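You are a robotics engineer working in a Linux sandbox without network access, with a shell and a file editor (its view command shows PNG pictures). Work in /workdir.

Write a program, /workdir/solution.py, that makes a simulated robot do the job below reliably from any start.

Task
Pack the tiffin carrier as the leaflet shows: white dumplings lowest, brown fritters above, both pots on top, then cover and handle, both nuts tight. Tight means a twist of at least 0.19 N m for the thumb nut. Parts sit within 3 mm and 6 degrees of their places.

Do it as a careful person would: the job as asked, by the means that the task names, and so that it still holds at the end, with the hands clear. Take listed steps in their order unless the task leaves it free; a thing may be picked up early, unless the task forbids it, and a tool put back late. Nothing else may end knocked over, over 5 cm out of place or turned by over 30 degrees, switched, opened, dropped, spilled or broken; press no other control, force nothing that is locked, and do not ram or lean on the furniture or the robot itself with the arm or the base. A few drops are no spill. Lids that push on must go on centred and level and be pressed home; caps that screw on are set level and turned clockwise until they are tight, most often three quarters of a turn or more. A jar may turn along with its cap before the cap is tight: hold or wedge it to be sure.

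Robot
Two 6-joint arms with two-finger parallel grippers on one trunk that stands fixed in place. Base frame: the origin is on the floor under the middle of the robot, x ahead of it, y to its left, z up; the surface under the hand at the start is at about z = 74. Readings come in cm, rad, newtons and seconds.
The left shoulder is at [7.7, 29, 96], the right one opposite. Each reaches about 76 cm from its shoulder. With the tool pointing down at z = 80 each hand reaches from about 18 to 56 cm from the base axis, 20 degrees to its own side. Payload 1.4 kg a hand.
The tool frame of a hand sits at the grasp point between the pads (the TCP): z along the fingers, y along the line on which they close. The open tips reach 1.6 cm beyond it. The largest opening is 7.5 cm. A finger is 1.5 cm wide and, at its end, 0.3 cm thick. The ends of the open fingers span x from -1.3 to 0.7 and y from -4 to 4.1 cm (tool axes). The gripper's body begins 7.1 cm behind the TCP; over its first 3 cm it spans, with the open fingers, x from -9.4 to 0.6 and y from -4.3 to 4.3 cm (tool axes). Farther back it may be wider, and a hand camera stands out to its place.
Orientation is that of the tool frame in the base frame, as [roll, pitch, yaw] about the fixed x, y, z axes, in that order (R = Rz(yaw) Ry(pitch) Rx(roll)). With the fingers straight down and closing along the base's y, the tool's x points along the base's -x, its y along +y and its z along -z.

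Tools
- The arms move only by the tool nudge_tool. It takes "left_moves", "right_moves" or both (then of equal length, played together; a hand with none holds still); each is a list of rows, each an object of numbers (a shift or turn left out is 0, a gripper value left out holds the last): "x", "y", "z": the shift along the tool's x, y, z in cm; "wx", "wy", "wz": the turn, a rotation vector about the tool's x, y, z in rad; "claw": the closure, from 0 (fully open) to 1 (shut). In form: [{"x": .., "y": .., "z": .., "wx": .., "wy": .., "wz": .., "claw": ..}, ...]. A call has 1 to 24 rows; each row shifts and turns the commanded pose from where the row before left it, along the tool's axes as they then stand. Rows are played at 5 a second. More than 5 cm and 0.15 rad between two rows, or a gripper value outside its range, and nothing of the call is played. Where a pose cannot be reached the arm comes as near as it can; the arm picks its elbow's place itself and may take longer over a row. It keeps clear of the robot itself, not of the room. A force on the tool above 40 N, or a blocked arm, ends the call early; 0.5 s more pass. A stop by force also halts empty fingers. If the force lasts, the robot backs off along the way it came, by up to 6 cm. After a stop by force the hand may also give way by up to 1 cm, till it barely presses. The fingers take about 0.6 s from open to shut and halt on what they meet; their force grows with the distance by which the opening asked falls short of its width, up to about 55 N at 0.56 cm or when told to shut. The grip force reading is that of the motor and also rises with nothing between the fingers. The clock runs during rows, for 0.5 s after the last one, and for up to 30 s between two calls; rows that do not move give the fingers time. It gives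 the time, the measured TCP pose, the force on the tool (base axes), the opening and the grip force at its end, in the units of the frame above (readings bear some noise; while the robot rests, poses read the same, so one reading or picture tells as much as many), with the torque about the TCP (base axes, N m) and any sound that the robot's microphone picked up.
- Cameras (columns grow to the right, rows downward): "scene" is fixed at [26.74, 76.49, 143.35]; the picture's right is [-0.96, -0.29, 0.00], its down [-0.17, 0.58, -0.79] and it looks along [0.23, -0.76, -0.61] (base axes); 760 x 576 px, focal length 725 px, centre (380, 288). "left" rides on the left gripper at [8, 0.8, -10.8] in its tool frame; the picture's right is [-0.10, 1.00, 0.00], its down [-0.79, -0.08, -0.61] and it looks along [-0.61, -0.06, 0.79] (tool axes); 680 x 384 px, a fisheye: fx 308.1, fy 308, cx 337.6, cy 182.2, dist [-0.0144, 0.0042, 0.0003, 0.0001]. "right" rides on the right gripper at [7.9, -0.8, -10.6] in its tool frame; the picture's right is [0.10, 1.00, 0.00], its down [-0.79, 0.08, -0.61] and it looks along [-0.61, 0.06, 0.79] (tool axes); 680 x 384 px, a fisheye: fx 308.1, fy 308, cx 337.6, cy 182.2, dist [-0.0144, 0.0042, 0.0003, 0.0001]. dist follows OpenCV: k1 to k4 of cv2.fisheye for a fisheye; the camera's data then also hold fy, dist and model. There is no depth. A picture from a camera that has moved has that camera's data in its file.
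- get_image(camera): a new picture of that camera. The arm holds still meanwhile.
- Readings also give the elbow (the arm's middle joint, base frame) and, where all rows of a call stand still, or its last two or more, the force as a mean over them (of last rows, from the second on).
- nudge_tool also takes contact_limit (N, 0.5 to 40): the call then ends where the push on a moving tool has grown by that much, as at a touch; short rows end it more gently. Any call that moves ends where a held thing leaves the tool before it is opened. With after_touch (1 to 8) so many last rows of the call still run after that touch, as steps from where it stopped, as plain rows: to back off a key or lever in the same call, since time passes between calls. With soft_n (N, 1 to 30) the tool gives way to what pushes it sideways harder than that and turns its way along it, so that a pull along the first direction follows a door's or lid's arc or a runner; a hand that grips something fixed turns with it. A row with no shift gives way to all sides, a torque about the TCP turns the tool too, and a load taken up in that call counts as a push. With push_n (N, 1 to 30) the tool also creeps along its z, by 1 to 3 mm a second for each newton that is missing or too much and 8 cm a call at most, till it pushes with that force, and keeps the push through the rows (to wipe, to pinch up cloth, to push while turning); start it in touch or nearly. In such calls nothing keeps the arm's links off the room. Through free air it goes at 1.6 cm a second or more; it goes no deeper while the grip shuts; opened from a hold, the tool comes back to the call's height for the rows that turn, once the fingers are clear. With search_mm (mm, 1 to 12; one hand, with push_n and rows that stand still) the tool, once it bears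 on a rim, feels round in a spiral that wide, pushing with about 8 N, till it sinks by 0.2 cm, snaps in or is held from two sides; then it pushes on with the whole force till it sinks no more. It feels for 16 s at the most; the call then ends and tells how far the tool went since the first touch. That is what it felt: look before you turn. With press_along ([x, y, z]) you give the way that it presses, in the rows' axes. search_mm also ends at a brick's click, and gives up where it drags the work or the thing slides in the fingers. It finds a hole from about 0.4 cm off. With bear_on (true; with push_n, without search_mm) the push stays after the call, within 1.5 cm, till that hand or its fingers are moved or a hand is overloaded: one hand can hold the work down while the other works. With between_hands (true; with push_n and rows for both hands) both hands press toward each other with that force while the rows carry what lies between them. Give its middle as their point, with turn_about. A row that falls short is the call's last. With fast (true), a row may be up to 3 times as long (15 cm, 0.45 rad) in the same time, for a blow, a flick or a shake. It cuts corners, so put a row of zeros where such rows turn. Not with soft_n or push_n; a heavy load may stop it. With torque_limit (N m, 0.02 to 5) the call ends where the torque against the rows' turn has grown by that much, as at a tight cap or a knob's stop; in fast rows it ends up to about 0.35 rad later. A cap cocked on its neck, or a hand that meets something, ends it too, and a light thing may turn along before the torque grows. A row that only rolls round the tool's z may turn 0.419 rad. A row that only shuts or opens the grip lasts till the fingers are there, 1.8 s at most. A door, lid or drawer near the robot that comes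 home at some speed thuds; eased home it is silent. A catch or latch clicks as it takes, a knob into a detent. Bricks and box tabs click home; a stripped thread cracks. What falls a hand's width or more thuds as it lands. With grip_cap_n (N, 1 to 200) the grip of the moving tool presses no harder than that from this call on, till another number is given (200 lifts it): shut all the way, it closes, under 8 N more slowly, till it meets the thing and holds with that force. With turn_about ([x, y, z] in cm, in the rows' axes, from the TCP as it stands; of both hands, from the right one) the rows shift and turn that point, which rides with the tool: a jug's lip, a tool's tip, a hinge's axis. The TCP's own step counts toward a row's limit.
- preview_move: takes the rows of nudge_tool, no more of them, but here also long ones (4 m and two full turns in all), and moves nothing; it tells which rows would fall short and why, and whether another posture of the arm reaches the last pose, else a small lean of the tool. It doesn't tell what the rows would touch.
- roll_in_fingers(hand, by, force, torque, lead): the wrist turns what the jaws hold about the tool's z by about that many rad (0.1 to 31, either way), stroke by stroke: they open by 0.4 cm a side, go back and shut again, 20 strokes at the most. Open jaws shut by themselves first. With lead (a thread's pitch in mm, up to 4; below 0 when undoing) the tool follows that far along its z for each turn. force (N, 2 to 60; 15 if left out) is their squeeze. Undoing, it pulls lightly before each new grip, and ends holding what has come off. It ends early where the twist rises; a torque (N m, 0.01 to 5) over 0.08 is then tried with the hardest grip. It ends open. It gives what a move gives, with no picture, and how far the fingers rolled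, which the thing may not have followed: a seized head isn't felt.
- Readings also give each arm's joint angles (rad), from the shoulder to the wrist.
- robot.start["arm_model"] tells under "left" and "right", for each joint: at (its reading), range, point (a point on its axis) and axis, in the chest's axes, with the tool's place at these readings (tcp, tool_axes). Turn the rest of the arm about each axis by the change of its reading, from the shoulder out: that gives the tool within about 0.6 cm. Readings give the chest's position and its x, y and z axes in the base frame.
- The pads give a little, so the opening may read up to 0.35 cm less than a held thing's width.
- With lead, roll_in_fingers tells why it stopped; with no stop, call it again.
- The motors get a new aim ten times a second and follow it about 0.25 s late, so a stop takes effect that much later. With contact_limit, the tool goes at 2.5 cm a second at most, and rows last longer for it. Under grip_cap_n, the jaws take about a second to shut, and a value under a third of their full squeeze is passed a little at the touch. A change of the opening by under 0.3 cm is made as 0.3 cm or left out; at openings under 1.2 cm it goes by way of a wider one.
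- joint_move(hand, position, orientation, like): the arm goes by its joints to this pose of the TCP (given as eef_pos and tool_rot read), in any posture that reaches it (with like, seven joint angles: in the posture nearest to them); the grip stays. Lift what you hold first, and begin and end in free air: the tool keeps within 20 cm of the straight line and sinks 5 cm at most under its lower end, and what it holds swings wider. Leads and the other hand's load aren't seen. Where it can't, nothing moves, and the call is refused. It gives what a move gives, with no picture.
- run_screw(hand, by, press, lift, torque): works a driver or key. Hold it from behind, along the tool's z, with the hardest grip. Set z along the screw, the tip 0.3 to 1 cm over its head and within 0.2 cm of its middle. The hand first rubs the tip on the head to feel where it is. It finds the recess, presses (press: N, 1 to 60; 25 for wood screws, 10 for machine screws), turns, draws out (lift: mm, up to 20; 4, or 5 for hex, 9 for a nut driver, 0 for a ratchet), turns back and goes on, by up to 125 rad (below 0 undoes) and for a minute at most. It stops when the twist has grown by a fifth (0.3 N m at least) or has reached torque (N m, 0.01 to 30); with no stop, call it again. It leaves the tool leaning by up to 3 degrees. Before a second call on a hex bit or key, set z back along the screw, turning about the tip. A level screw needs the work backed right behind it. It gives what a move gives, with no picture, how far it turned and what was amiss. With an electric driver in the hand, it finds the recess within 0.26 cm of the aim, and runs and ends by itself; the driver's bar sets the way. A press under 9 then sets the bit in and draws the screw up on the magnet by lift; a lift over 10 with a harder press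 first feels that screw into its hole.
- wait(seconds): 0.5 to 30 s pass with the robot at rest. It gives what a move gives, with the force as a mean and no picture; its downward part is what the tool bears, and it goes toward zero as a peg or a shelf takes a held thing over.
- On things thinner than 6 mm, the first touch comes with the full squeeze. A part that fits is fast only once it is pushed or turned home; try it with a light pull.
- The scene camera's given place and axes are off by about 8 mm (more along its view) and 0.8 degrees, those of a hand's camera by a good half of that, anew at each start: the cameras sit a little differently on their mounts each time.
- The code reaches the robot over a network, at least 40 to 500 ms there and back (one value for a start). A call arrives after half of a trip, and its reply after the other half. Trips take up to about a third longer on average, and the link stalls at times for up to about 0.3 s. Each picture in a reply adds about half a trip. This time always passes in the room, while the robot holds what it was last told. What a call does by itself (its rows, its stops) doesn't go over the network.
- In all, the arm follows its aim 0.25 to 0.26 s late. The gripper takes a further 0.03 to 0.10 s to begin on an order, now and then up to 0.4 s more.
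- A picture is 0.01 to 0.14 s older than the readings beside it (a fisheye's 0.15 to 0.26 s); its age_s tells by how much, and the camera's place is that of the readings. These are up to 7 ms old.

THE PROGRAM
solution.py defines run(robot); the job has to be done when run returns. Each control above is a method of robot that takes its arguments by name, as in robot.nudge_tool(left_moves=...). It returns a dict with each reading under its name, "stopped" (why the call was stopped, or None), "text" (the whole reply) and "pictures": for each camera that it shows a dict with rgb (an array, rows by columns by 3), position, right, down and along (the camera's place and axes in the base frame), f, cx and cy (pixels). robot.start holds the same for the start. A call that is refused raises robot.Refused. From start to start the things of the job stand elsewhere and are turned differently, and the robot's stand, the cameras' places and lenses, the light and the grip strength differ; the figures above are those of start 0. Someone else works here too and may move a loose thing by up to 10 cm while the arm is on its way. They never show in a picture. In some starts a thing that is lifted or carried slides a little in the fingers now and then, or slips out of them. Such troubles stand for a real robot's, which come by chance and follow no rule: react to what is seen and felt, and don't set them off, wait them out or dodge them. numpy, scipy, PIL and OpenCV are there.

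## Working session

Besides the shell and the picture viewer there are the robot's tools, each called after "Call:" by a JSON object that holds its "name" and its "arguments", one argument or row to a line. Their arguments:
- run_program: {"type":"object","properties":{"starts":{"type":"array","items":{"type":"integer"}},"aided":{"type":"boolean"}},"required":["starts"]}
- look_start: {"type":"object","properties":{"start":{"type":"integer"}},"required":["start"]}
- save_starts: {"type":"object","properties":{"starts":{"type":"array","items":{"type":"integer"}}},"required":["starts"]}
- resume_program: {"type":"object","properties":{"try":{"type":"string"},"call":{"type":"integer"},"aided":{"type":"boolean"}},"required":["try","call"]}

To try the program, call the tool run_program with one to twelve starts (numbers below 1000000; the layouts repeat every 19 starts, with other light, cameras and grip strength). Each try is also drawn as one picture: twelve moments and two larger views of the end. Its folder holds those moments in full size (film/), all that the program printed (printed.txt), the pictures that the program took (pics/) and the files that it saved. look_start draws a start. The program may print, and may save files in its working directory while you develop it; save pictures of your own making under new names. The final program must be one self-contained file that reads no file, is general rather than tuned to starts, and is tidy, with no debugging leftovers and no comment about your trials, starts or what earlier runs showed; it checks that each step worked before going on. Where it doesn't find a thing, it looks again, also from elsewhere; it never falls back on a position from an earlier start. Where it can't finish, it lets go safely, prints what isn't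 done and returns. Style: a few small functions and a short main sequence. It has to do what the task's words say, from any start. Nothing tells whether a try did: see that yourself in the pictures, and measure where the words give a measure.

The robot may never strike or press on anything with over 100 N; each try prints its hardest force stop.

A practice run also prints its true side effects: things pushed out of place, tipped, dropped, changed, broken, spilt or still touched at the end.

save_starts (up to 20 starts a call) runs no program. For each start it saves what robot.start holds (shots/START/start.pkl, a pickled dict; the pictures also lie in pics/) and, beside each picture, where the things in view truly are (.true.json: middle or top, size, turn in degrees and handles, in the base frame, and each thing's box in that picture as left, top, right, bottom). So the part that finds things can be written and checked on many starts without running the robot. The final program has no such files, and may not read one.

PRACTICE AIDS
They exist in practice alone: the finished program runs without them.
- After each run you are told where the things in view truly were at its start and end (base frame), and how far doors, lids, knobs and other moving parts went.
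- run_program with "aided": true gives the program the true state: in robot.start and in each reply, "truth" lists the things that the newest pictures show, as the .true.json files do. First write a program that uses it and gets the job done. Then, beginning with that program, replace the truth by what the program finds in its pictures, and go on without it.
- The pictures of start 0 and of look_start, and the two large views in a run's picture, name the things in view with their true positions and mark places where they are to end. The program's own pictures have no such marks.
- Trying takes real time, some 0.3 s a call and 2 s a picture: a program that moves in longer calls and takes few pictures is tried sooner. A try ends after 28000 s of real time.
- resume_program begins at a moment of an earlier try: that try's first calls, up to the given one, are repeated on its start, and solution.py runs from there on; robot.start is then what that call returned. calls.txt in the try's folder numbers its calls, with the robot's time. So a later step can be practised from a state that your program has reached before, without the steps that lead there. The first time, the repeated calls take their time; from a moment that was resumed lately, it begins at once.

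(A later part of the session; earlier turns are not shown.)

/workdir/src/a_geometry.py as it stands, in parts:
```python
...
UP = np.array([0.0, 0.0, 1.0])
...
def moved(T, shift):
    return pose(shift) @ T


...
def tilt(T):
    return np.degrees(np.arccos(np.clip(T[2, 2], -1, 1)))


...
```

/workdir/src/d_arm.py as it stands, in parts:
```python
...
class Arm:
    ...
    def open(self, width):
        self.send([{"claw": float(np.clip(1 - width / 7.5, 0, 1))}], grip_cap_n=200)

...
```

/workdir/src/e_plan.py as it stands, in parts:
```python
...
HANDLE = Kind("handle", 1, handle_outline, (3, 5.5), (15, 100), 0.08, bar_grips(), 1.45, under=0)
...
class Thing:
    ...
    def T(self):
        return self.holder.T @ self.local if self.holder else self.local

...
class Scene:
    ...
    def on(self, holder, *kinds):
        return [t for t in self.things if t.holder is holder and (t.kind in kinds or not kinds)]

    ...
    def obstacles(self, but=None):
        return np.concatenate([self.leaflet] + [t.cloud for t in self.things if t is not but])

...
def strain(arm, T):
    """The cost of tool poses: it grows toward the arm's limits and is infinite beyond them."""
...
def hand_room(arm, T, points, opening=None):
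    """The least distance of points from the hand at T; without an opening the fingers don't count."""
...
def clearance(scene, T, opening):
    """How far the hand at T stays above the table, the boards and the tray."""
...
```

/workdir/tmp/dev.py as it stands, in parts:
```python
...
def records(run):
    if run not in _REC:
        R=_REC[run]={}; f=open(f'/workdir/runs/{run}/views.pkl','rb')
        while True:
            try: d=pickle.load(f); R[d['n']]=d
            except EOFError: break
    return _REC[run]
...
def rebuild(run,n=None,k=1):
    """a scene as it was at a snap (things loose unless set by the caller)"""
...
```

Call:
{"name": "run_program", "arguments": {
  "starts": [1,4,8,9,10,15,16,2],
  "aided": true
}}

```text
start 1: the program ran to its end; ended at 538 s after 344 calls; force stops 0; side effects: none; picture: runs/064_start1/film.png
truly, at the start (base frame, cm): tiffin carrier middle [63.5, -18.2, 82.5], turned -73.0 degrees; four-well tier middle [65.8, 28.8, 77.5], turned 106.0 degrees; rice dumpling middle [49.0, -4.5, 76.4], turned -93.0 degrees; rice dumpling middle [48.7, -10.9, 76.4], turned -93.0 degrees; rice dumpling middle [48.3, -17.3, 76.4], turned -93.0 degrees; rice dumpling middle [46.9, -24.7, 76.4], turned 148.0 degrees; four-well tier middle [44.5, 30.4, 77.5], turned 99.0 degrees; unniyappam fritter middle [40.4, -4.8, 76.4], turned 90.0 degrees; unniyappam fritter middle [42.3, -10.6, 76.4], turned -93.0 degrees; unniyappam fritter middle [41.9, -17.0, 76.4], turned -93.0 degrees; unniyappam fritter middle [41.6, -23.4, 76.4], turned -93.0 degrees; two-well tier middle [66.8, -52.1, 77.5], turned -170.0 degrees; chutney pot middle [70.8, 13.1, 77.0], turned 98.0 degrees; chutney pot middle [62.9, 10.0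, 77.0], turned -26.0 degrees; carrier cover middle [42.4, -58.9, 76.4], turned -4.0 degrees; carrying handle middle [51.9, -34.6, 78.0], turned -4.0 degrees
truly, at the end (base frame, cm): tiffin carrier middle [63.5, -18.2, 82.5], turned -73.0 degrees; four-well tier middle [65.8, 28.8, 77.5], turned 106.0 degrees; rice dumpling middle [49.0, -4.5, 76.4], turned -93.0 degrees; rice dumpling middle [48.7, -10.9, 76.4], turned -93.0 degrees; rice dumpling middle [48.3, -17.3, 76.4], turned -93.0 degrees; rice dumpling middle [46.9, -24.7, 76.4], turned 148.0 degrees; four-well tier middle [44.5, 30.4, 77.5], turned 99.0 degrees; unniyappam fritter middle [40.4, -4.8, 76.4], turned 90.0 degrees; unniyappam fritter middle [42.3, -10.6, 76.4], turned -93.0 degrees; unniyappam fritter middle [41.9, -17.0, 76.4], turned -93.0 degrees; unniyappam fritter middle [41.6, -23.4, 76.4], turned -93.0 degrees; two-well tier middle [66.8, -52.1, 77.5], turned -170.0 degrees; chutney pot middle [70.8, 13.1, 77.0], turned 98.0 degrees; chutney pot middle [62.9, 10.0, 77.0], turned -26.0 degrees; carrier cover middle [42.4, -58.9, 76.4], turned -4.0 degrees; carrying handle middle [42.3, -40.9, 78.0], turned -60.0 degrees
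2 troubles; The carrier is packed.

start 4: the program ran to its end; ended at 523 s after 338 calls; force stops 0; side effects: none; picture: runs/064_start4/film.png
truly, at the start (base frame, cm): tiffin carrier middle [51.9, -15.1, 82.5], turned -83.0 degrees; four-well tier middle [54.8, 19.8, 77.5], turned -10.0 degrees; rice dumpling middle [38.7, -10.0, 76.4], turned -90.0 degrees; rice dumpling middle [38.7, -16.4, 76.4], turned -90.0 degrees; rice dumpling middle [38.7, -22.8, 76.4], turned -90.0 degrees; rice dumpling middle [38.7, -29.2, 76.4], turned -90.0 degrees; four-well tier middle [31.7, 25.3, 77.5], turned -118.0 degrees; unniyappam fritter middle [32.3, -10.0, 76.4], turned -90.0 degrees; unniyappam fritter middle [29.7, -19.9, 76.4], turned -149.0 degrees; unniyappam fritter middle [31.0, -26.6, 76.4], turned 164.0 degrees; unniyappam fritter middle [29.6, -33.6, 76.1], turned 131.0 degrees; two-well tier middle [55.9, -61.8, 77.5], turned -138.0 degrees; chutney pot middle [55.7, 0.2, 77.0], turned 124.0 degrees; chutney pot middle [45.7, 1.3, 77.0], turned -88.0 degrees; carrier cover middle [35.3, -53.7, 76.4], turned -91.0 degrees; carrying handle middle [48.8, -38.9, 78.0], turned -1.0 degrees
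truly, at the end (base frame, cm): tiffin carrier middle [51.9, -15.1, 82.5], turned -83.0 degrees; four-well tier middle [54.8, 19.8, 77.5], turned -10.0 degrees; rice dumpling middle [38.7, -10.0, 76.4], turned -90.0 degrees; rice dumpling middle [38.7, -16.4, 76.4], turned -90.0 degrees; rice dumpling middle [38.7, -22.8, 76.4], turned -90.0 degrees; rice dumpling middle [38.7, -29.2, 76.4], turned -90.0 degrees; four-well tier middle [31.7, 25.3, 77.5], turned -118.0 degrees; unniyappam fritter middle [32.3, -10.0, 76.4], turned -90.0 degrees; unniyappam fritter middle [29.7, -19.9, 76.4], turned -149.0 degrees; unniyappam fritter middle [31.0, -26.6, 76.4], turned 164.0 degrees; unniyappam fritter middle [29.6, -33.6, 76.1], turned 131.0 degrees; two-well tier middle [55.9, -61.8, 77.5], turned -138.0 degrees; chutney pot middle [55.7, 0.2, 77.0], turned 124.0 degrees; chutney pot middle [45.7, 1.3, 77.0], turned -88.0 degrees; carrier cover middle [35.3, -53.7, 76.4], turned -91.0 degrees; carrying handle middle [49.3, -40.0, 78.0], turned 31.0 degrees
2 troubles; The carrier is packed.

start 8: the program ran to its end; ended at 555 s after 342 calls; force stops 0; side effects: none; picture: runs/064_start8/film.png
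truly, at the start (base frame, cm): tiffin carrier middle [66.6, -10.8, 82.5], turned -87.0 degrees; four-well tier middle [73.8, 24.1, 77.4], turned 68.0 degrees; rice dumpling middle [52.4, -2.2, 76.4], turned -159.0 degrees; rice dumpling middle [53.1, -11.9, 76.4], turned -88.0 degrees; rice dumpling middle [53.4, -18.3, 76.4], turned -88.0 degrees; rice dumpling middle [53.7, -24.7, 76.4], turned -88.0 degrees; four-well tier middle [45.6, 29.9, 77.5], turned -101.0 degrees; unniyappam fritter middle [46.4, -5.7, 76.4], turned -88.0 degrees; unniyappam fritter middle [46.7, -12.1, 76.4], turned -88.0 degrees; unniyappam fritter middle [44.3, -20.1, 76.4], turned -173.0 degrees; unniyappam fritter middle [46.0, -27.7, 76.4], turned -134.0 degrees; two-well tier middle [71.1, -55.0, 77.5], turned 22.0 degrees; chutney pot middle [72.3, 7.5, 77.0], turned 80.0 degrees; chutney pot middle [52.4, 13.6, 77.0], turned 37.0 degrees; carrier cover middle [50.4, -52.3, 76.4], turned -86.0 degrees; carrying handle middle [50.9, -37.9, 78.0], turned -178.0 degrees
truly, at the end (base frame, cm): tiffin carrier middle [66.6, -10.8, 82.5], turned -87.0 degrees; four-well tier middle [73.8, 24.1, 77.4], turned 68.0 degrees; rice dumpling middle [52.4, -2.2, 76.4], turned -159.0 degrees; rice dumpling middle [53.1, -11.9, 76.4], turned -88.0 degrees; rice dumpling middle [53.4, -18.3, 76.4], turned -88.0 degrees; rice dumpling middle [53.7, -24.7, 76.4], turned -88.0 degrees; four-well tier middle [45.6, 29.9, 77.5], turned -101.0 degrees; unniyappam fritter middle [46.4, -5.7, 76.4], turned -88.0 degrees; unniyappam fritter middle [46.7, -12.1, 76.4], turned -88.0 degrees; unniyappam fritter middle [44.3, -20.1, 76.4], turned -173.0 degrees; unniyappam fritter middle [45.9,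 -27.6, 76.4], turned -135.0 degrees; two-well tier middle [71.1, -55.0, 77.5], turned 22.0 degrees; chutney pot middle [72.3, 7.5, 77.0], turned 80.0 degrees; chutney pot middle [52.4, 13.6, 77.0], turned 37.0 degrees; carrier cover middle [50.4, -52.3, 76.4], turned -86.0 degrees; carrying handle middle [53.9, -31.0, 75.8], turned -171.0 degrees
4 troubles; Not done: probe.

start 9: the program ran to its end; ended at 610 s after 353 calls; force stops 0; side effects: none; picture: runs/064_start9/film.png
truly, at the start (base frame, cm): tiffin carrier middle [58.5, -13.5, 82.5], turned -100.0 degrees; four-well tier middle [63.7, 33.1, 77.5], turned -111.0 degrees; rice dumpling middle [43.7, 7.0, 75.7], turned 92.0 degrees; rice dumpling middle [43.6, -5.6, 76.4], turned -119.0 degrees; rice dumpling middle [42.4, -12.7, 76.4], turned -19.0 degrees; rice dumpling middle [45.0, -20.9, 76.4], turned -140.0 degrees; four-well tier middle [40.9, 27.1, 77.5], turned -88.0 degrees; unniyappam fritter middle [35.8, -0.1, 76.4], turned -168.0 degrees; unniyappam fritter middle [34.8, -5.9, 76.4], turned -178.0 degrees; unniyappam fritter middle [36.5, -15.1, 76.4], turned -89.0 degrees; unniyappam fritter middle [36.6, -21.5, 76.4], turned -89.0 degrees; two-well tier middle [59.7, -46.5, 77.5], turned 66.0 degrees; chutney pot middle [64.9, 12.8, 77.0], turned 108.0 degrees; chutney pot middle [52.7, 14.4, 77.0], turned -100.0 degrees; carrier cover middle [36.6, -52.5, 76.4], turned -87.0 degrees; carrying handle middle [56.1, -28.9, 78.0], turned -1.0 degrees
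truly, at the end (base frame, cm): tiffin carrier middle [58.5, -13.6, 82.5], turned -99.0 degrees; four-well tier middle [63.7, 33.1, 77.5], turned -111.0 degrees; rice dumpling middle [43.7, 7.0, 75.7], turned 92.0 degrees; rice dumpling middle [43.6, -5.6, 76.4], turned -119.0 degrees; rice dumpling middle [42.4, -12.7, 76.4], turned -19.0 degrees; rice dumpling middle [45.0, -20.9, 76.4], turned -140.0 degrees; four-well tier middle [40.9, 27.1, 77.5], turned -88.0 degrees; unniyappam fritter middle [35.8, -0.1, 76.4], turned -168.0 degrees; unniyappam fritter middle [34.8, -5.9, 76.4], turned -178.0 degrees; unniyappam fritter middle [36.5, -15.1, 76.4], turned -89.0 degrees; unniyappam fritter middle [36.6, -21.5, 76.4], turned -89.0 degrees; two-well tier middle [59.7, -46.5, 77.5], turned 66.0 degrees; chutney pot middle [64.9, 12.8, 77.0], turned 108.0 degrees; chutney pot middle [52.7, 14.4, 77.0], turned -100.0 degrees; carrier cover middle [36.6, -52.5, 76.4], turned -87.0 degrees; carrying handle middle [56.0, -29.7, 75.8], turned 2.0 degrees
4 troubles; Not done: probe.

start 10: the program ran to its end; ended at 572 s after 343 calls; force stops 0; side effects: none; picture: runs/064_start10/film.png
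truly, at the start (base frame, cm): tiffin carrier middle [61.5, -9.4, 82.5], turned -95.0 degrees; four-well tier middle [68.9, 32.7, 77.5], turned -86.0 degrees; rice dumpling middle [47.7, 0.9, 76.4], turned 94.0 degrees; rice dumpling middle [48.9, -6.7, 76.4], turned -90.0 degrees; rice dumpling middle [48.9, -13.1, 76.4], turned -90.0 degrees; rice dumpling middle [48.9, -19.5, 76.4], turned -90.0 degrees; four-well tier middle [47.8, 31.7, 77.5], turned 75.0 degrees; unniyappam fritter middle [42.5, -0.3, 76.4], turned -90.0 degrees; unniyappam fritter middle [40.1, -7.4, 76.4], turned -108.0 degrees; unniyappam fritter middle [42.5, -13.1, 76.4], turned -90.0 degrees; unniyappam fritter middle [42.5, -19.5, 76.4], turned -90.0 degrees; two-well tier middle [70.8, -47.8, 77.4], turned 114.0 degrees; chutney pot middle [66.6, 9.5, 77.0], turned 150.0 degrees; chutney pot middle [58.3, 9.7, 77.0], turned 34.0 degrees; carrier cover middle [42.3, -53.4, 76.4], turned 88.0 degrees; carrying handle middle [59.0, -32.4, 78.0], turned 2.0 degrees
truly, at the end (base frame, cm): tiffin carrier middle [61.5, -9.4, 82.5], turned -95.0 degrees; four-well tier middle [68.9, 32.7, 77.5], turned -86.0 degrees; rice dumpling middle [47.7, 0.9, 76.4], turned 94.0 degrees; rice dumpling middle [48.9, -6.7, 76.4], turned -90.0 degrees; rice dumpling middle [48.9, -13.1, 76.4], turned -90.0 degrees; rice dumpling middle [48.9, -19.5, 76.4], turned -90.0 degrees; four-well tier middle [47.8, 31.7, 77.5], turned 75.0 degrees; unniyappam fritter middle [42.5, -0.3, 76.4], turned -90.0 degrees; unniyappam fritter middle [40.1, -7.4, 76.4], turned -108.0 degrees; unniyappam fritter middle [42.5, -13.1, 76.4], turned -90.0 degrees; unniyappam fritter middle [42.5, -19.5, 76.4], turned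 -90.0 degrees; two-well tier middle [70.8, -47.8, 77.4], turned 114.0 degrees; chutney pot middle [66.6, 9.5, 77.0], turned 150.0 degrees; chutney pot middle [58.3, 9.7, 77.0], turned 34.0 degrees; carrier cover middle [42.3, -53.4, 76.4], turned 88.0 degrees; carrying handle middle [59.2, -30.2, 76.0], turned -7.0 degrees
4 troubles; Not done: probe.

start 15: the program ran to its end; ended at 415 s after 214 calls; force stops 0; side effects: none; picture: runs/064_start15/film.png
truly, at the start (base frame, cm): tiffin carrier middle [53.3, -11.2, 82.5], turned -105.0 degrees; four-well tier middle [59.1, 31.8, 77.5], turned -107.0 degrees; rice dumpling middle [38.7, 0.0, 76.4], turned -90.0 degrees; rice dumpling middle [38.7, -6.4, 76.4], turned -90.0 degrees; rice dumpling middle [37.7, -16.0, 76.4], turned 173.0 degrees; rice dumpling middle [36.2, -23.5, 76.3], turned 157.0 degrees; four-well tier middle [33.7, 31.4, 77.5], turned 40.0 degrees; unniyappam fritter middle [32.3, 0.0, 76.4], turned -90.0 degrees; unniyappam fritter middle [32.3, -6.4, 76.4], turned -90.0 degrees; unniyappam fritter middle [31.8, -14.1, 76.4], turned 112.0 degrees; unniyappam fritter middle [29.5, -23.5, 76.1], turned 134.0 degrees; two-well tier middle [55.3, -52.0, 77.5], turned -72.0 degrees; chutney pot middle [56.4, 6.8, 77.0], turned -72.0 degrees; chutney pot middle [44.9, 10.1, 77.0], turned -95.0 degrees; carrier cover middle [37.0, -43.5, 76.4], turned -90.0 degrees; carrying handle middle [50.2, -28.3, 78.0], turned 0.0 degrees
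truly, at the end (base frame, cm): tiffin carrier middle [53.3, -11.2, 82.5], turned -105.0 degrees; four-well tier middle [59.1, 31.8, 77.5], turned -107.0 degrees; rice dumpling middle [38.7, 0.0, 76.4], turned -90.0 degrees; rice dumpling middle [38.7, -6.4, 76.4], turned -90.0 degrees; rice dumpling middle [37.7, -16.0, 76.4], turned 173.0 degrees; rice dumpling middle [36.2, -23.5, 76.3], turned 157.0 degrees; four-well tier middle [33.7, 31.4, 77.5], turned 40.0 degrees; unniyappam fritter middle [32.3, 0.0, 76.4], turned -90.0 degrees; unniyappam fritter middle [32.3, -6.4, 76.4], turned -90.0 degrees; unniyappam fritter middle [31.8, -14.1, 76.4], turned 112.0 degrees; unniyappam fritter middle [29.6, -23.5, 76.1], turned 134.0 degrees; two-well tier middle [55.3, -52.0, 77.5], turned -72.0 degrees; chutney pot middle [56.4, 6.8, 77.0], turned -72.0 degrees; chutney pot middle [44.9, 10.1, 77.0], turned -95.0 degrees; carrier cover middle [37.0, -43.5, 76.4], turned -90.0 degrees; carrying handle middle [55.2, -30.1, 78.0], turned 0.0 degrees
1 troubles; The carrier is packed.

start 16: the program ran to its end; ended at 559 s after 332 calls; force stops 0; side effects: none; picture: runs/064_start16/film.png
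truly, at the start (base frame, cm): tiffin carrier middle [57.4, -8.2, 82.5], turned -85.0 degrees; four-well tier middle [63.4, 22.7, 77.5], turned 177.0 degrees; rice dumpling middle [41.7, 1.2, 76.4], turned 96.0 degrees; rice dumpling middle [43.0, -5.1, 76.4], turned -90.0 degrees; rice dumpling middle [42.6, -9.9, 76.4], turned -4.0 degrees; rice dumpling middle [53.1, -20.2, 75.7], turned -75.0 degrees; four-well tier middle [44.1, 25.7, 77.5], turned -89.0 degrees; unniyappam fritter middle [36.6, 1.3, 76.4], turned -90.0 degrees; unniyappam fritter middle [35.7, -7.5, 76.4], turned 151.0 degrees; unniyappam fritter middle [35.4, -13.8, 76.4], turned 102.0 degrees; unniyappam fritter middle [33.7, -19.9, 76.4], turned -104.0 degrees; two-well tier middle [61.6, -50.8, 77.5], turned 128.0 degrees; chutney pot middle [60.8, 8.5, 77.0], turned 78.0 degrees; chutney pot middle [43.1, 9.3, 77.0], turned 97.0 degrees; carrier cover middle [41.9, -47.2, 76.4], turned -87.0 degrees; carrying handle middle [54.3, -31.3, 78.0], turned 3.0 degrees
truly, at the end (base frame, cm): tiffin carrier middle [57.4, -8.2, 82.5], turned -85.0 degrees; four-well tier middle [63.4, 22.7, 77.5], turned 177.0 degrees; rice dumpling middle [41.7, 1.2, 76.4], turned 96.0 degrees; rice dumpling middle [43.0, -5.1, 76.4], turned -90.0 degrees; rice dumpling middle [42.6, -9.9, 76.4], turned -4.0 degrees; rice dumpling middle [53.1, -20.2, 75.7], turned -75.0 degrees; four-well tier middle [44.1, 25.7, 77.5], turned -89.0 degrees; unniyappam fritter middle [36.6, 1.3, 76.4], turned -90.0 degrees; unniyappam fritter middle [35.7, -7.5, 76.4], turned 151.0 degrees; unniyappam fritter middle [35.4, -13.8, 76.4], turned 102.0 degrees; unniyappam fritter middle [33.7, -19.9, 76.4], turned -104.0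 degrees; two-well tier middle [61.6, -50.8, 77.5], turned 128.0 degrees; chutney pot middle [60.8, 8.5, 77.0], turned 78.0 degrees; chutney pot middle [43.1, 9.3, 77.0], turned 97.0 degrees; carrier cover middle [41.9, -47.2, 76.4], turned -87.0 degrees; carrying handle middle [55.5, -31.4, 76.4], turned 5.0 degrees
4 troubles; Not done: probe.

start 2: the program ran to its end; ended at 556 s after 332 calls; force stops 0; side effects: none; picture: runs/064_start2/film.png
truly, at the start (base frame, cm): tiffin carrier middle [51.5, 3.7, 82.5], turned -89.0 degrees; four-well tier middle [55.8, 38.1, 77.5], turned -16.0 degrees; rice dumpling middle [38.4, 10.7, 76.4], turned 112.0 degrees; rice dumpling middle [39.2, 5.2, 76.4], turned 174.0 degrees; rice dumpling middle [36.5, -0.7, 76.4], turned 146.0 degrees; rice dumpling middle [37.0, -7.6, 76.4], turned 95.0 degrees; four-well tier middle [35.6, 35.6, 77.5], turned -92.0 degrees; unniyappam fritter middle [29.0, 6.7, 76.4], turned 84.0 degrees; unniyappam fritter middle [31.0, 1.7, 76.4], turned -89.0 degrees; unniyappam fritter middle [29.3, -4.0, 76.4], turned 35.0 degrees; unniyappam fritter middle [31.3, -11.1, 76.4], turned -89.0 degrees; two-well tier middle [59.5, -42.1, 77.5], turned -122.0 degrees; chutney pot middle [55.5, 24.6, 77.0], turned 7.0 degrees; chutney pot middle [45.4, 20.1, 77.0], turned -92.0 degrees; carrier cover middle [32.5, -41.0, 76.4], turned 141.0 degrees; carrying handle middle [46.9, -18.5, 78.0], turned -27.0 degrees
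truly, at the end (base frame, cm): tiffin carrier middle [51.5, 3.7, 82.5], turned -89.0 degrees; four-well tier middle [55.8, 38.1, 77.5], turned -16.0 degrees; rice dumpling middle [38.4, 10.7, 76.4], turned 112.0 degrees; rice dumpling middle [39.2, 5.2, 76.4], turned 174.0 degrees; rice dumpling middle [36.5, -0.7, 76.4], turned 146.0 degrees; rice dumpling middle [37.0, -7.6, 76.4], turned 95.0 degrees; four-well tier middle [35.6, 35.6, 77.5], turned -92.0 degrees; unniyappam fritter middle [29.0, 6.7, 76.4], turned 84.0 degrees; unniyappam fritter middle [31.0, 1.7, 76.4], turned -89.0 degrees; unniyappam fritter middle [29.3, -4.0, 76.4], turned 35.0 degrees; unniyappam fritter middle [31.3, -11.1, 76.4], turned -89.0 degrees; two-well tier middle [59.5, -42.1, 77.5], turned -122.0 degrees; chutney pot middle [55.5, 24.6, 77.0], turned 7.0 degrees; chutney pot middle [45.4, 20.1, 77.0], turned -92.0 degrees; carrier cover middle [32.5, -41.0, 76.4], turned 141.0 degrees; carrying handle middle [51.4, -25.7, 78.0], turned 31.0 degrees
2 troubles; The carrier is packed.
```

```bash
cd /workdir && for s in 1 4 8 9 10 15 16 2; do echo "=== $s"; sed -n '/^DROP/,$p' runs/064_start$s/out.txt | grep -v "^snap\|seen [^h]" | awk '!(/seen handle/ && $NF<0.45)' | cut -c1-190 | head -24; done
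```

```text
=== 1
DROP [([52.0, -29.4, 76.1], -18.0, 97)]
   from PROBE call 132
Trouble with probe: dropped.
   seen handle [ 51. -32.] 0.59 [ 50.66 -32.07  76.27] 97 0.73
   seen handle [43.5 35.5] 0.5 [42.99 34.98 76.37] 102 0.47
   examine handle [ 50.72 -32.01  76.3 ] 97 71 0.56
  bring handle [ 50.72 -32.01  76.3 ] left inf [0 0] [inf inf] [1.8 0.3] meet inf
   shift right 5.3 (np.int64(34), np.int64(5)) [ 58.  -37.   75.9] 24 30
   refit handle [ 50.51 -32.02  76.34] by [ 0.19  0.06 -0.09  0.07 -0.12 -0.42] 0.6
   hold handle 1.48 [ 50.52 -31.91  80.59] 102.5 by [-0.15  0.73 -0.02  5.16 -0.37  0.31] 0.73
   hold handle 1.48 [ 58.49 -36.95  79.41] 19.4 by [-0.08 -0.64  0.09 -4.68 -0.23  0.59] 0.72
SET [ 58.92 -36.27  78.36] [([58.5, -36.6, 78.0], -68.0, 0)]
   examine handle [ 58.77 -36.36  75.11] 6 -157 0.43
AFTER [([58.5, -36.6, 78.0], -68.0, 0)]
   from PROBE/bring/examine call 247
Trouble with probe: the handle is not where it was.
   seen handle [ 58.   -36.75] 0.4 [ 58.18 -36.7   75.06] 0 0.75
  bring handle [ 58.18 -36.7   75.06] right 0.8 [21 22] [inf inf] [0.2 0.3] meet inf
   refit handle [ 58.2  -36.73  75.05] by [-0.04 -0.01 -0.02  0.4  -0.    0.02] 0.76
   hold handle 1.48 [ 58.08 -36.72  78.72] 0.4 by [-0.04  0.08  0.16  0.17 -0.07 -0.22] 0.8
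AFTER [([58.5, -36.6, 81.5], -68.0, 0)]
HELD 0
==== step 2 done, call 321 t 509.6 cpu 133 wall 1211
   hold handle 1.48 [ 41.82 -40.77  78.42] 0.5 by [ 0.02  0.    0.01  0.05 -0.16 -0.12] 0.8
=== 4
DROP [([48.2, -41.0, 76.4], -3.0, 100)]
   from PROBE call 132
Trouble with probe: dropped.
   seen handle [ 35.5 -53.5] 0.27 [ 35.52 -53.64  75.16] 9 0.46
   seen handle [ 48.75 -38.25] 0.72 [ 48.65 -38.24  76.74] 101 0.7
   examine handle [ 48.83 -38.16  76.64] 101 -93 0.61
  bring handle [ 48.83 -38.16  76.64] left inf [0 0] [inf inf] [1.9 0.2] meet inf
   shift right 4.8 (np.int64(66), np.int64(17)) [ 54.  -46.   75.9] 24 -60
   refit handle [ 48.96 -38.24  76.55] by [ 0.14 -0.08  0.09  0.06 -1.   -1.18] 0.66
   hold handle 1.5 [ 48.56 -38.16  80.38] 100.3 by [-0.14  0.15  0.01 -0.49  0.33  1.25] 0.73
   hold handle 1.5 [ 53.96 -45.84  79.58] 23.7 by [ 0.    0.   -0.01 -0.46  0.35 -0.52] 0.8
SET [ 54.62 -46.94  78.48] [([52.1, -44.5, 78.7], 18.0, 6)]
   examine handle [ 55.49 -48.71  79.4 ] 99 121 0.09
AFTER [([48.7, -44.3, 78.0], 16.0, 0)]
   from PROBE/bring/examine call 245
Trouble with probe: the handle is not where it was.
   seen handle [ 49.   -44.25] 0.42 [ 49.32 -44.35  74.69] 1 0.81
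  bring handle [ 49.32 -44.35  74.69] right 0.5 [44  8] [inf inf] [0.1 0.2] meet inf
   refit handle [ 49.3  -44.25  74.75] by [ 0.01  0.1   0.06  0.03 -0.05  0.09] 0.73
   hold handle 1.5 [ 49.   -44.34  78.46] 1.1 by [-0.11  0.07  0.1  -0.09  1.6  -0.62] 0.65
AFTER [([48.5, -44.3, 81.5], 16.0, 1)]
HELD 1
==== step 2 done, call 318 t 496.4 cpu 142 wall 1258
   hold handle 1.5 [ 49.75 -40.12  78.5 ] 0.4 by [-0.01  0.01  0.    0.04 -0.04  0.13] 0.64
=== 8
DROP [([53.9, -31.0, 75.8], -171.0, 86)]
   from PROBE call 124
Trouble with probe: dropped.
   seen handle [ 51.25 -28.5 ] 0.68 [ 51.25 -28.36  75.73] 87 0.64
   examine handle [ 51.62 -28.36  75.89] 97 -83 0.32
AFTER [([53.9, -31.0, 75.8], -171.0, 86)]
   from PROBE/bring/examine call 195
Trouble with probe: the handle is not where it was.
   seen handle [ 51.25 -28.5 ] 0.69 [ 51.32 -28.43  75.55] 85 0.67
   examine handle [ 51.66 -28.33  75.6 ] 96 -83 0.39
AFTER [([53.9, -31.0, 75.8], -171.0, 86)]
   from PROBE/bring/examine call 265
Trouble with probe: the handle is not where it was.
   seen handle [ 51.25 -28.5 ] 0.7 [ 51.39 -28.4   75.56] 86 0.65
   seen handle [43.75 29.  ] 0.62 [43.34 28.6  75.82] 102 0.46
   examine handle [ 51.53 -28.3   75.6 ] 91 -81 0.46
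AFTER [([53.9, -31.0, 75.8], -171.0, 86)]
   from PROBE/bring/examine call 331
Trouble with probe: the handle is not where it was.
Not done: probe.
=== 9
DROP [([56.0, -29.7, 75.8], 2.0, 85)]
   from PROBE call 128
Trouble with probe: dropped.
   seen handle [ 35.75 -52.  ] 0.22 [ 35.71 -52.07  75.15] 1 0.48
   seen handle [ 55.   -26.75] 0.73 [ 55.42 -26.81  75.28] 86 0.61
   examine handle [ 55.23 -26.6   76.02] 95 -88 0.45
AFTER [([56.0, -29.7, 75.8], 2.0, 85)]
   from PROBE/bring/examine call 201
Trouble with probe: the handle is not where it was.
   seen handle [ 55.   -26.75] 0.73 [ 55.09 -26.81  75.53] 85 0.55
   examine handle [ 55.31 -26.72  75.98] 96 -87 0.3
   examine handle [58.08 32.26 75.66] 12 95 0.28
AFTER [([56.0, -29.7, 75.8], 2.0, 85)]
   from PROBE/nearest_loose call 279
Trouble with probe: a handle was not found.
   seen handle [ 55.   -26.75] 0.73 [ 55.13 -26.77  75.71] 91 0.56
   examine handle [ 55.16 -26.67  76.05] 95 -88 0.31
AFTER [([56.0, -29.7, 75.8], 2.0, 85)]
   from PROBE/nearest_loose call 343
Trouble with probe: a handle was not found.
Not done: probe.
=== 10
DROP [([59.2, -30.2, 76.0], -7.0, 88)]
   from PROBE call 132
Trouble with probe: dropped.
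   seen handle [ 42.25 -53.25] 0.28 [ 42.46 -53.41  75.07] 14 0.45
   seen handle [ 59.25 -27.5 ] 0.7 [ 59.45 -27.45  75.81] 88 0.68
   seen handle [69.25 32.5 ] 0.49 [69.39 32.53 77.23] 109 0.47
   examine handle [ 59.48 -27.39  76.13] 93 -96 0.55
  bring handle [ 59.48 -27.39  76.13] left inf [0 0] [inf inf] [inf 0.2] meet inf
AFTER [([59.2, -30.2, 76.0], -7.0, 88)]
   from PROBE/bring call 201
Trouble with probe: the handle is out of reach.
   seen handle [ 59.5 -27.5] 0.72 [ 59.47 -27.44  75.75] 88 0.63
   examine handle [ 59.55 -27.47  76.19] 94 -97 0.47
AFTER [([59.2, -30.2, 76.0], -7.0, 88)]
   from PROBE/bring/examine call 272
Trouble with probe: the handle is not where it was.
   seen handle [ 59.5 -27.5] 0.69 [ 59.54 -27.44  75.73] 88 0.67
   examine handle [ 59.44 -27.35  76.23] 94 -96 0.48
AFTER [([59.2, -30.2, 76.0], -7.0, 88)]
   from PROBE/bring/examine call 332
Trouble with probe: the handle is not where it was.
Not done: probe.
=== 15
DROP [([50.7, -26.6, 78.0], 0.0, 0)]
   from PROBE call 120
Trouble with probe: dropped.
   seen handle [ 51.  -26.5] 0.43 [ 51.18 -26.56  75.12] 1 0.81
  bring handle [ 51.18 -26.56  75.12] right 0.8 [50 15] [inf 0.5] [0.2 0.1] meet inf
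   refit handle [ 51.21 -26.46  74.99] by [ 0.04  0.1  -0.13  0.97 -0.78 -0.32] 0.77
   hold handle 1.52 [ 51.01 -26.59  78.62] 0.8 by [ 0.03 -0.05  0.06 -0.81  0.24  0.17] 0.65
AFTER [([50.6, -26.6, 81.6], 0.0, 1)]
HELD 1
==== step 2 done, call 194 t 381.1 cpu 76 wall 711
   hold handle 1.52 [ 55.62 -29.93  78.65] 0.8 by [-0.07 -0.01  0.02 -0.25  0.26  0.14] 0.62
SET [ 56.07 -30.07  78.12] [([55.2, -30.1, 78.0], 0.0, 0)]
The carrier is packed.
=== 16
DROP [([55.5, -31.4, 76.4], 5.0, 100)]
   from PROBE call 122
Trouble with probe: dropped.
   seen handle [ 55.25 -28.5 ] 0.64 [ 55.14 -28.26  77.18] 101 0.77
   examine handle [ 55.46 -28.2   76.68] 100 -85 0.67
  bring handle [ 55.46 -28.2   76.68] left inf [0 0] [inf 0.7] [inf 0.2] meet inf
AFTER [([55.5, -31.4, 76.4], 5.0, 100)]
   from PROBE/bring call 192
Trouble with probe: the handle is out of reach.
   seen handle [ 55.  -29.5] 0.2 [ 55.5  -27.97  76.76] 100 0.5
   seen handle [ 55.75 -28.25] 0.64 [ 55.19 -28.33  77.2 ] 101 0.71
   examine handle [ 55.51 -28.23  76.66] 101 -85 0.66
  bring handle [ 55.51 -28.23  76.66] left inf [0 0] [inf 0.7] [inf 0.2] meet inf
AFTER [([55.5, -31.4, 76.4], 5.0, 100)]
   from PROBE/bring call 258
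Trouble with probe: the handle is out of reach.
   seen handle [ 55.75 -28.25] 0.65 [ 55.19 -28.25  77.11] 101 0.73
   examine handle [ 55.51 -28.16  76.61] 100 -85 0.67
  bring handle [ 55.51 -28.16  76.61] left inf [0 0] [inf 0.7] [inf 0.2] meet inf
AFTER [([55.5, -31.4, 76.4], 5.0, 100)]
   from PROBE/bring call 321
Trouble with probe: the handle is out of reach.
Not done: probe.
=== 2
```

```bash
cd /workdir && cat > tmp/t104.py <<'E'
exec(open('/workdir/tmp/dev.py').read())
for run,n in (('064_start16',192),('064_start10',201)):
    R=records(run); n=min(k for k in R if k>n); sc=rebuild(run,n,1); part=sc.on(None,HANDLE)[0]; arm=sc.right
    print(part.T[:3,3],tilt(part.T))
    H=part.T@HANDLE.grips; ok=(abs(H[...,2,1])<.12)&(H[...,2,2]<-.5)
    own=part.cloud; others=sc.obstacles(part)
    for h in H[ok]:
        if h[0,2]>=-.01 and abs(h[2,1])<.05: print(h[:3,3],'z',h[:3,2],'yz',h[2,1].round(2),'x',h[:3,0],'strain',strain(arm,h).round(2),strain(arm,moved(h,4*UP)).round(2),'clear',clearance(sc,h,3.85).round(2),'own',hand_room(arm,h,own).round(2),'others',hand_room(arm,h,others,3.85).round(2))
E
python3 tmp/t104.py; sed -n '/^DROP/,$p' runs/064_start2/out.txt | grep -v "^snap\|seen [^h]" | awk '!(/seen handle/ && $NF<0.45)' | cut -c1-190 | head -14
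```

```text
[ 55.46 -28.2   76.68] 99.86959552549587
[ 57.95 -32.75  76.91] z [ 0.    0.03 -1.  ] yz -0.03 x [1.   0.08 0.01] strain inf inf clear 0.04 own 5.9 others 5.07
[ 57.89 -32.76  77.18] z [ 0.16  0.05 -0.99] yz -0.03 x [0.98 0.08 0.16] strain inf inf clear 0.2 own 4.84 others 5.07
[ 57.83 -32.77  77.39] z [ 0.31  0.06 -0.95] yz -0.03 x [0.95 0.07 0.31] strain inf inf clear 0.36 own 3.6 others 4.72
[ 57.75 -32.79  77.56] z [ 0.45  0.07 -0.89] yz -0.03 x [0.89 0.06 0.46] strain inf inf clear 0.51 own 2.21 others 3.21
[ 57.66 -32.8   77.67] z [ 0.59  0.08 -0.81] yz -0.03 x [0.8  0.05 0.59] strain inf inf clear 0.65 own 0.88 others 2.4
[ 57.94 -32.69  76.91] z [ 0.01 -0.02 -1.  ] yz 0.02 x [1.   0.08 0.01] strain inf inf clear 0.06 own 5.66 others 5.3
[ 57.89 -32.69  77.18] z [ 0.16 -0.01 -0.99] yz 0.02 x [0.98 0.09 0.16] strain inf inf clear 0.23 own 4.61 others 5.23
[ 57.82 -32.69  77.39] z [ 0.31  0.01 -0.95] yz 0.02 x [0.95 0.09 0.31] strain inf inf clear 0.39 own 3.37 others 5.03
[ 57.74 -32.7   77.56] z [ 0.46  0.02 -0.89] yz 0.02 x [0.88 0.08 0.46] strain inf inf clear 0.54 own 2.0 others 3.54
[ 57.65 -32.7   77.67] z [ 0.59  0.03 -0.81] yz 0.02 x [0.8  0.08 0.59] strain inf inf clear 0.68 own 0.68 others 2.46
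[ 53.76 -33.1   76.89] z [ 0.    0.03 -1.  ] yz 0.03 x [-1.   -0.08 -0.01] strain inf inf clear 0.01 own 5.9 others 5.07
[ 53.76 -33.04  76.89] z [ 0.01 -0.02 -1.  ] yz -0.02 x [-1.   -0.08 -0.01] strain inf inf clear 0.04 own 5.66 others 5.3
[ 59.48 -27.39  76.13] 92.919868414234
[ 61.07 -32.35  76.96] z [ 0.01  0.01 -1.  ] yz -0.02 x [ 0.99 -0.1   0.01] strain inf inf clear 0.12 own 6.38 others 5.64
[ 61.01 -32.35  77.22] z [ 0.17 -0.   -0.99] yz -0.02 x [ 0.98 -0.1   0.17] strain inf inf clear 0.28 own 5.31 others 5.44
[ 60.94 -32.35  77.44] z [ 0.32 -0.02 -0.95] yz -0.02 x [ 0.94 -0.1   0.32] strain inf inf clear 0.44 own 4.06 others 5.31
[ 60.86 -32.34  77.61] z [ 0.46 -0.03 -0.89] yz -0.02 x [ 0.88 -0.1   0.46] strain inf inf clear 0.59 own 2.65 others 5.31
[ 60.77 -32.34  77.72] z [ 0.6  -0.05 -0.8 ] yz -0.02 x [ 0.8  -0.09  0.6 ] strain inf inf clear 0.73 own 1.27 others 5.31
[ 61.08 -32.3   76.96] z [ 0.01 -0.04 -1.  ] yz 0.04 x [ 0.99 -0.1   0.01] strain inf inf clear 0.07 own 6.13 others 5.64
[ 61.02 -32.28  77.22] z [ 0.16 -0.05 -0.99] yz 0.04 x [ 0.98 -0.09  0.17] strain inf inf clear 0.23 own 5.07 others 5.26
[ 60.95 -32.27  77.44] z [ 0.32 -0.07 -0.95] yz 0.04 x [ 0.94 -0.09  0.32] strain inf inf clear 0.39 own 3.83 others 5.26
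[ 60.87 -32.26  77.61] z [ 0.46 -0.08 -0.88] yz 0.04 x [ 0.88 -0.07  0.46] strain inf inf clear 0.54 own 2.43 others 5.26
[ 60.78 -32.24  77.71] z [ 0.59 -0.09 -0.8 ] yz 0.04 x [ 0.8  -0.06  0.6 ] strain inf inf clear 0.68 own 1.07 others 5.16
[ 56.89 -31.93  76.91] z [ 0.01  0.01 -1.  ] yz 0.02 x [-0.99  0.1  -0.01] strain inf inf clear 0.07 own 6.38 others 4.19
[ 56.9  -31.87  76.91] z [ 0.01 -0.04 -1.  ] yz -0.04 x [-0.99  0.1  -0.01] strain inf inf clear 0.02 own 6.13 others 4.57
```

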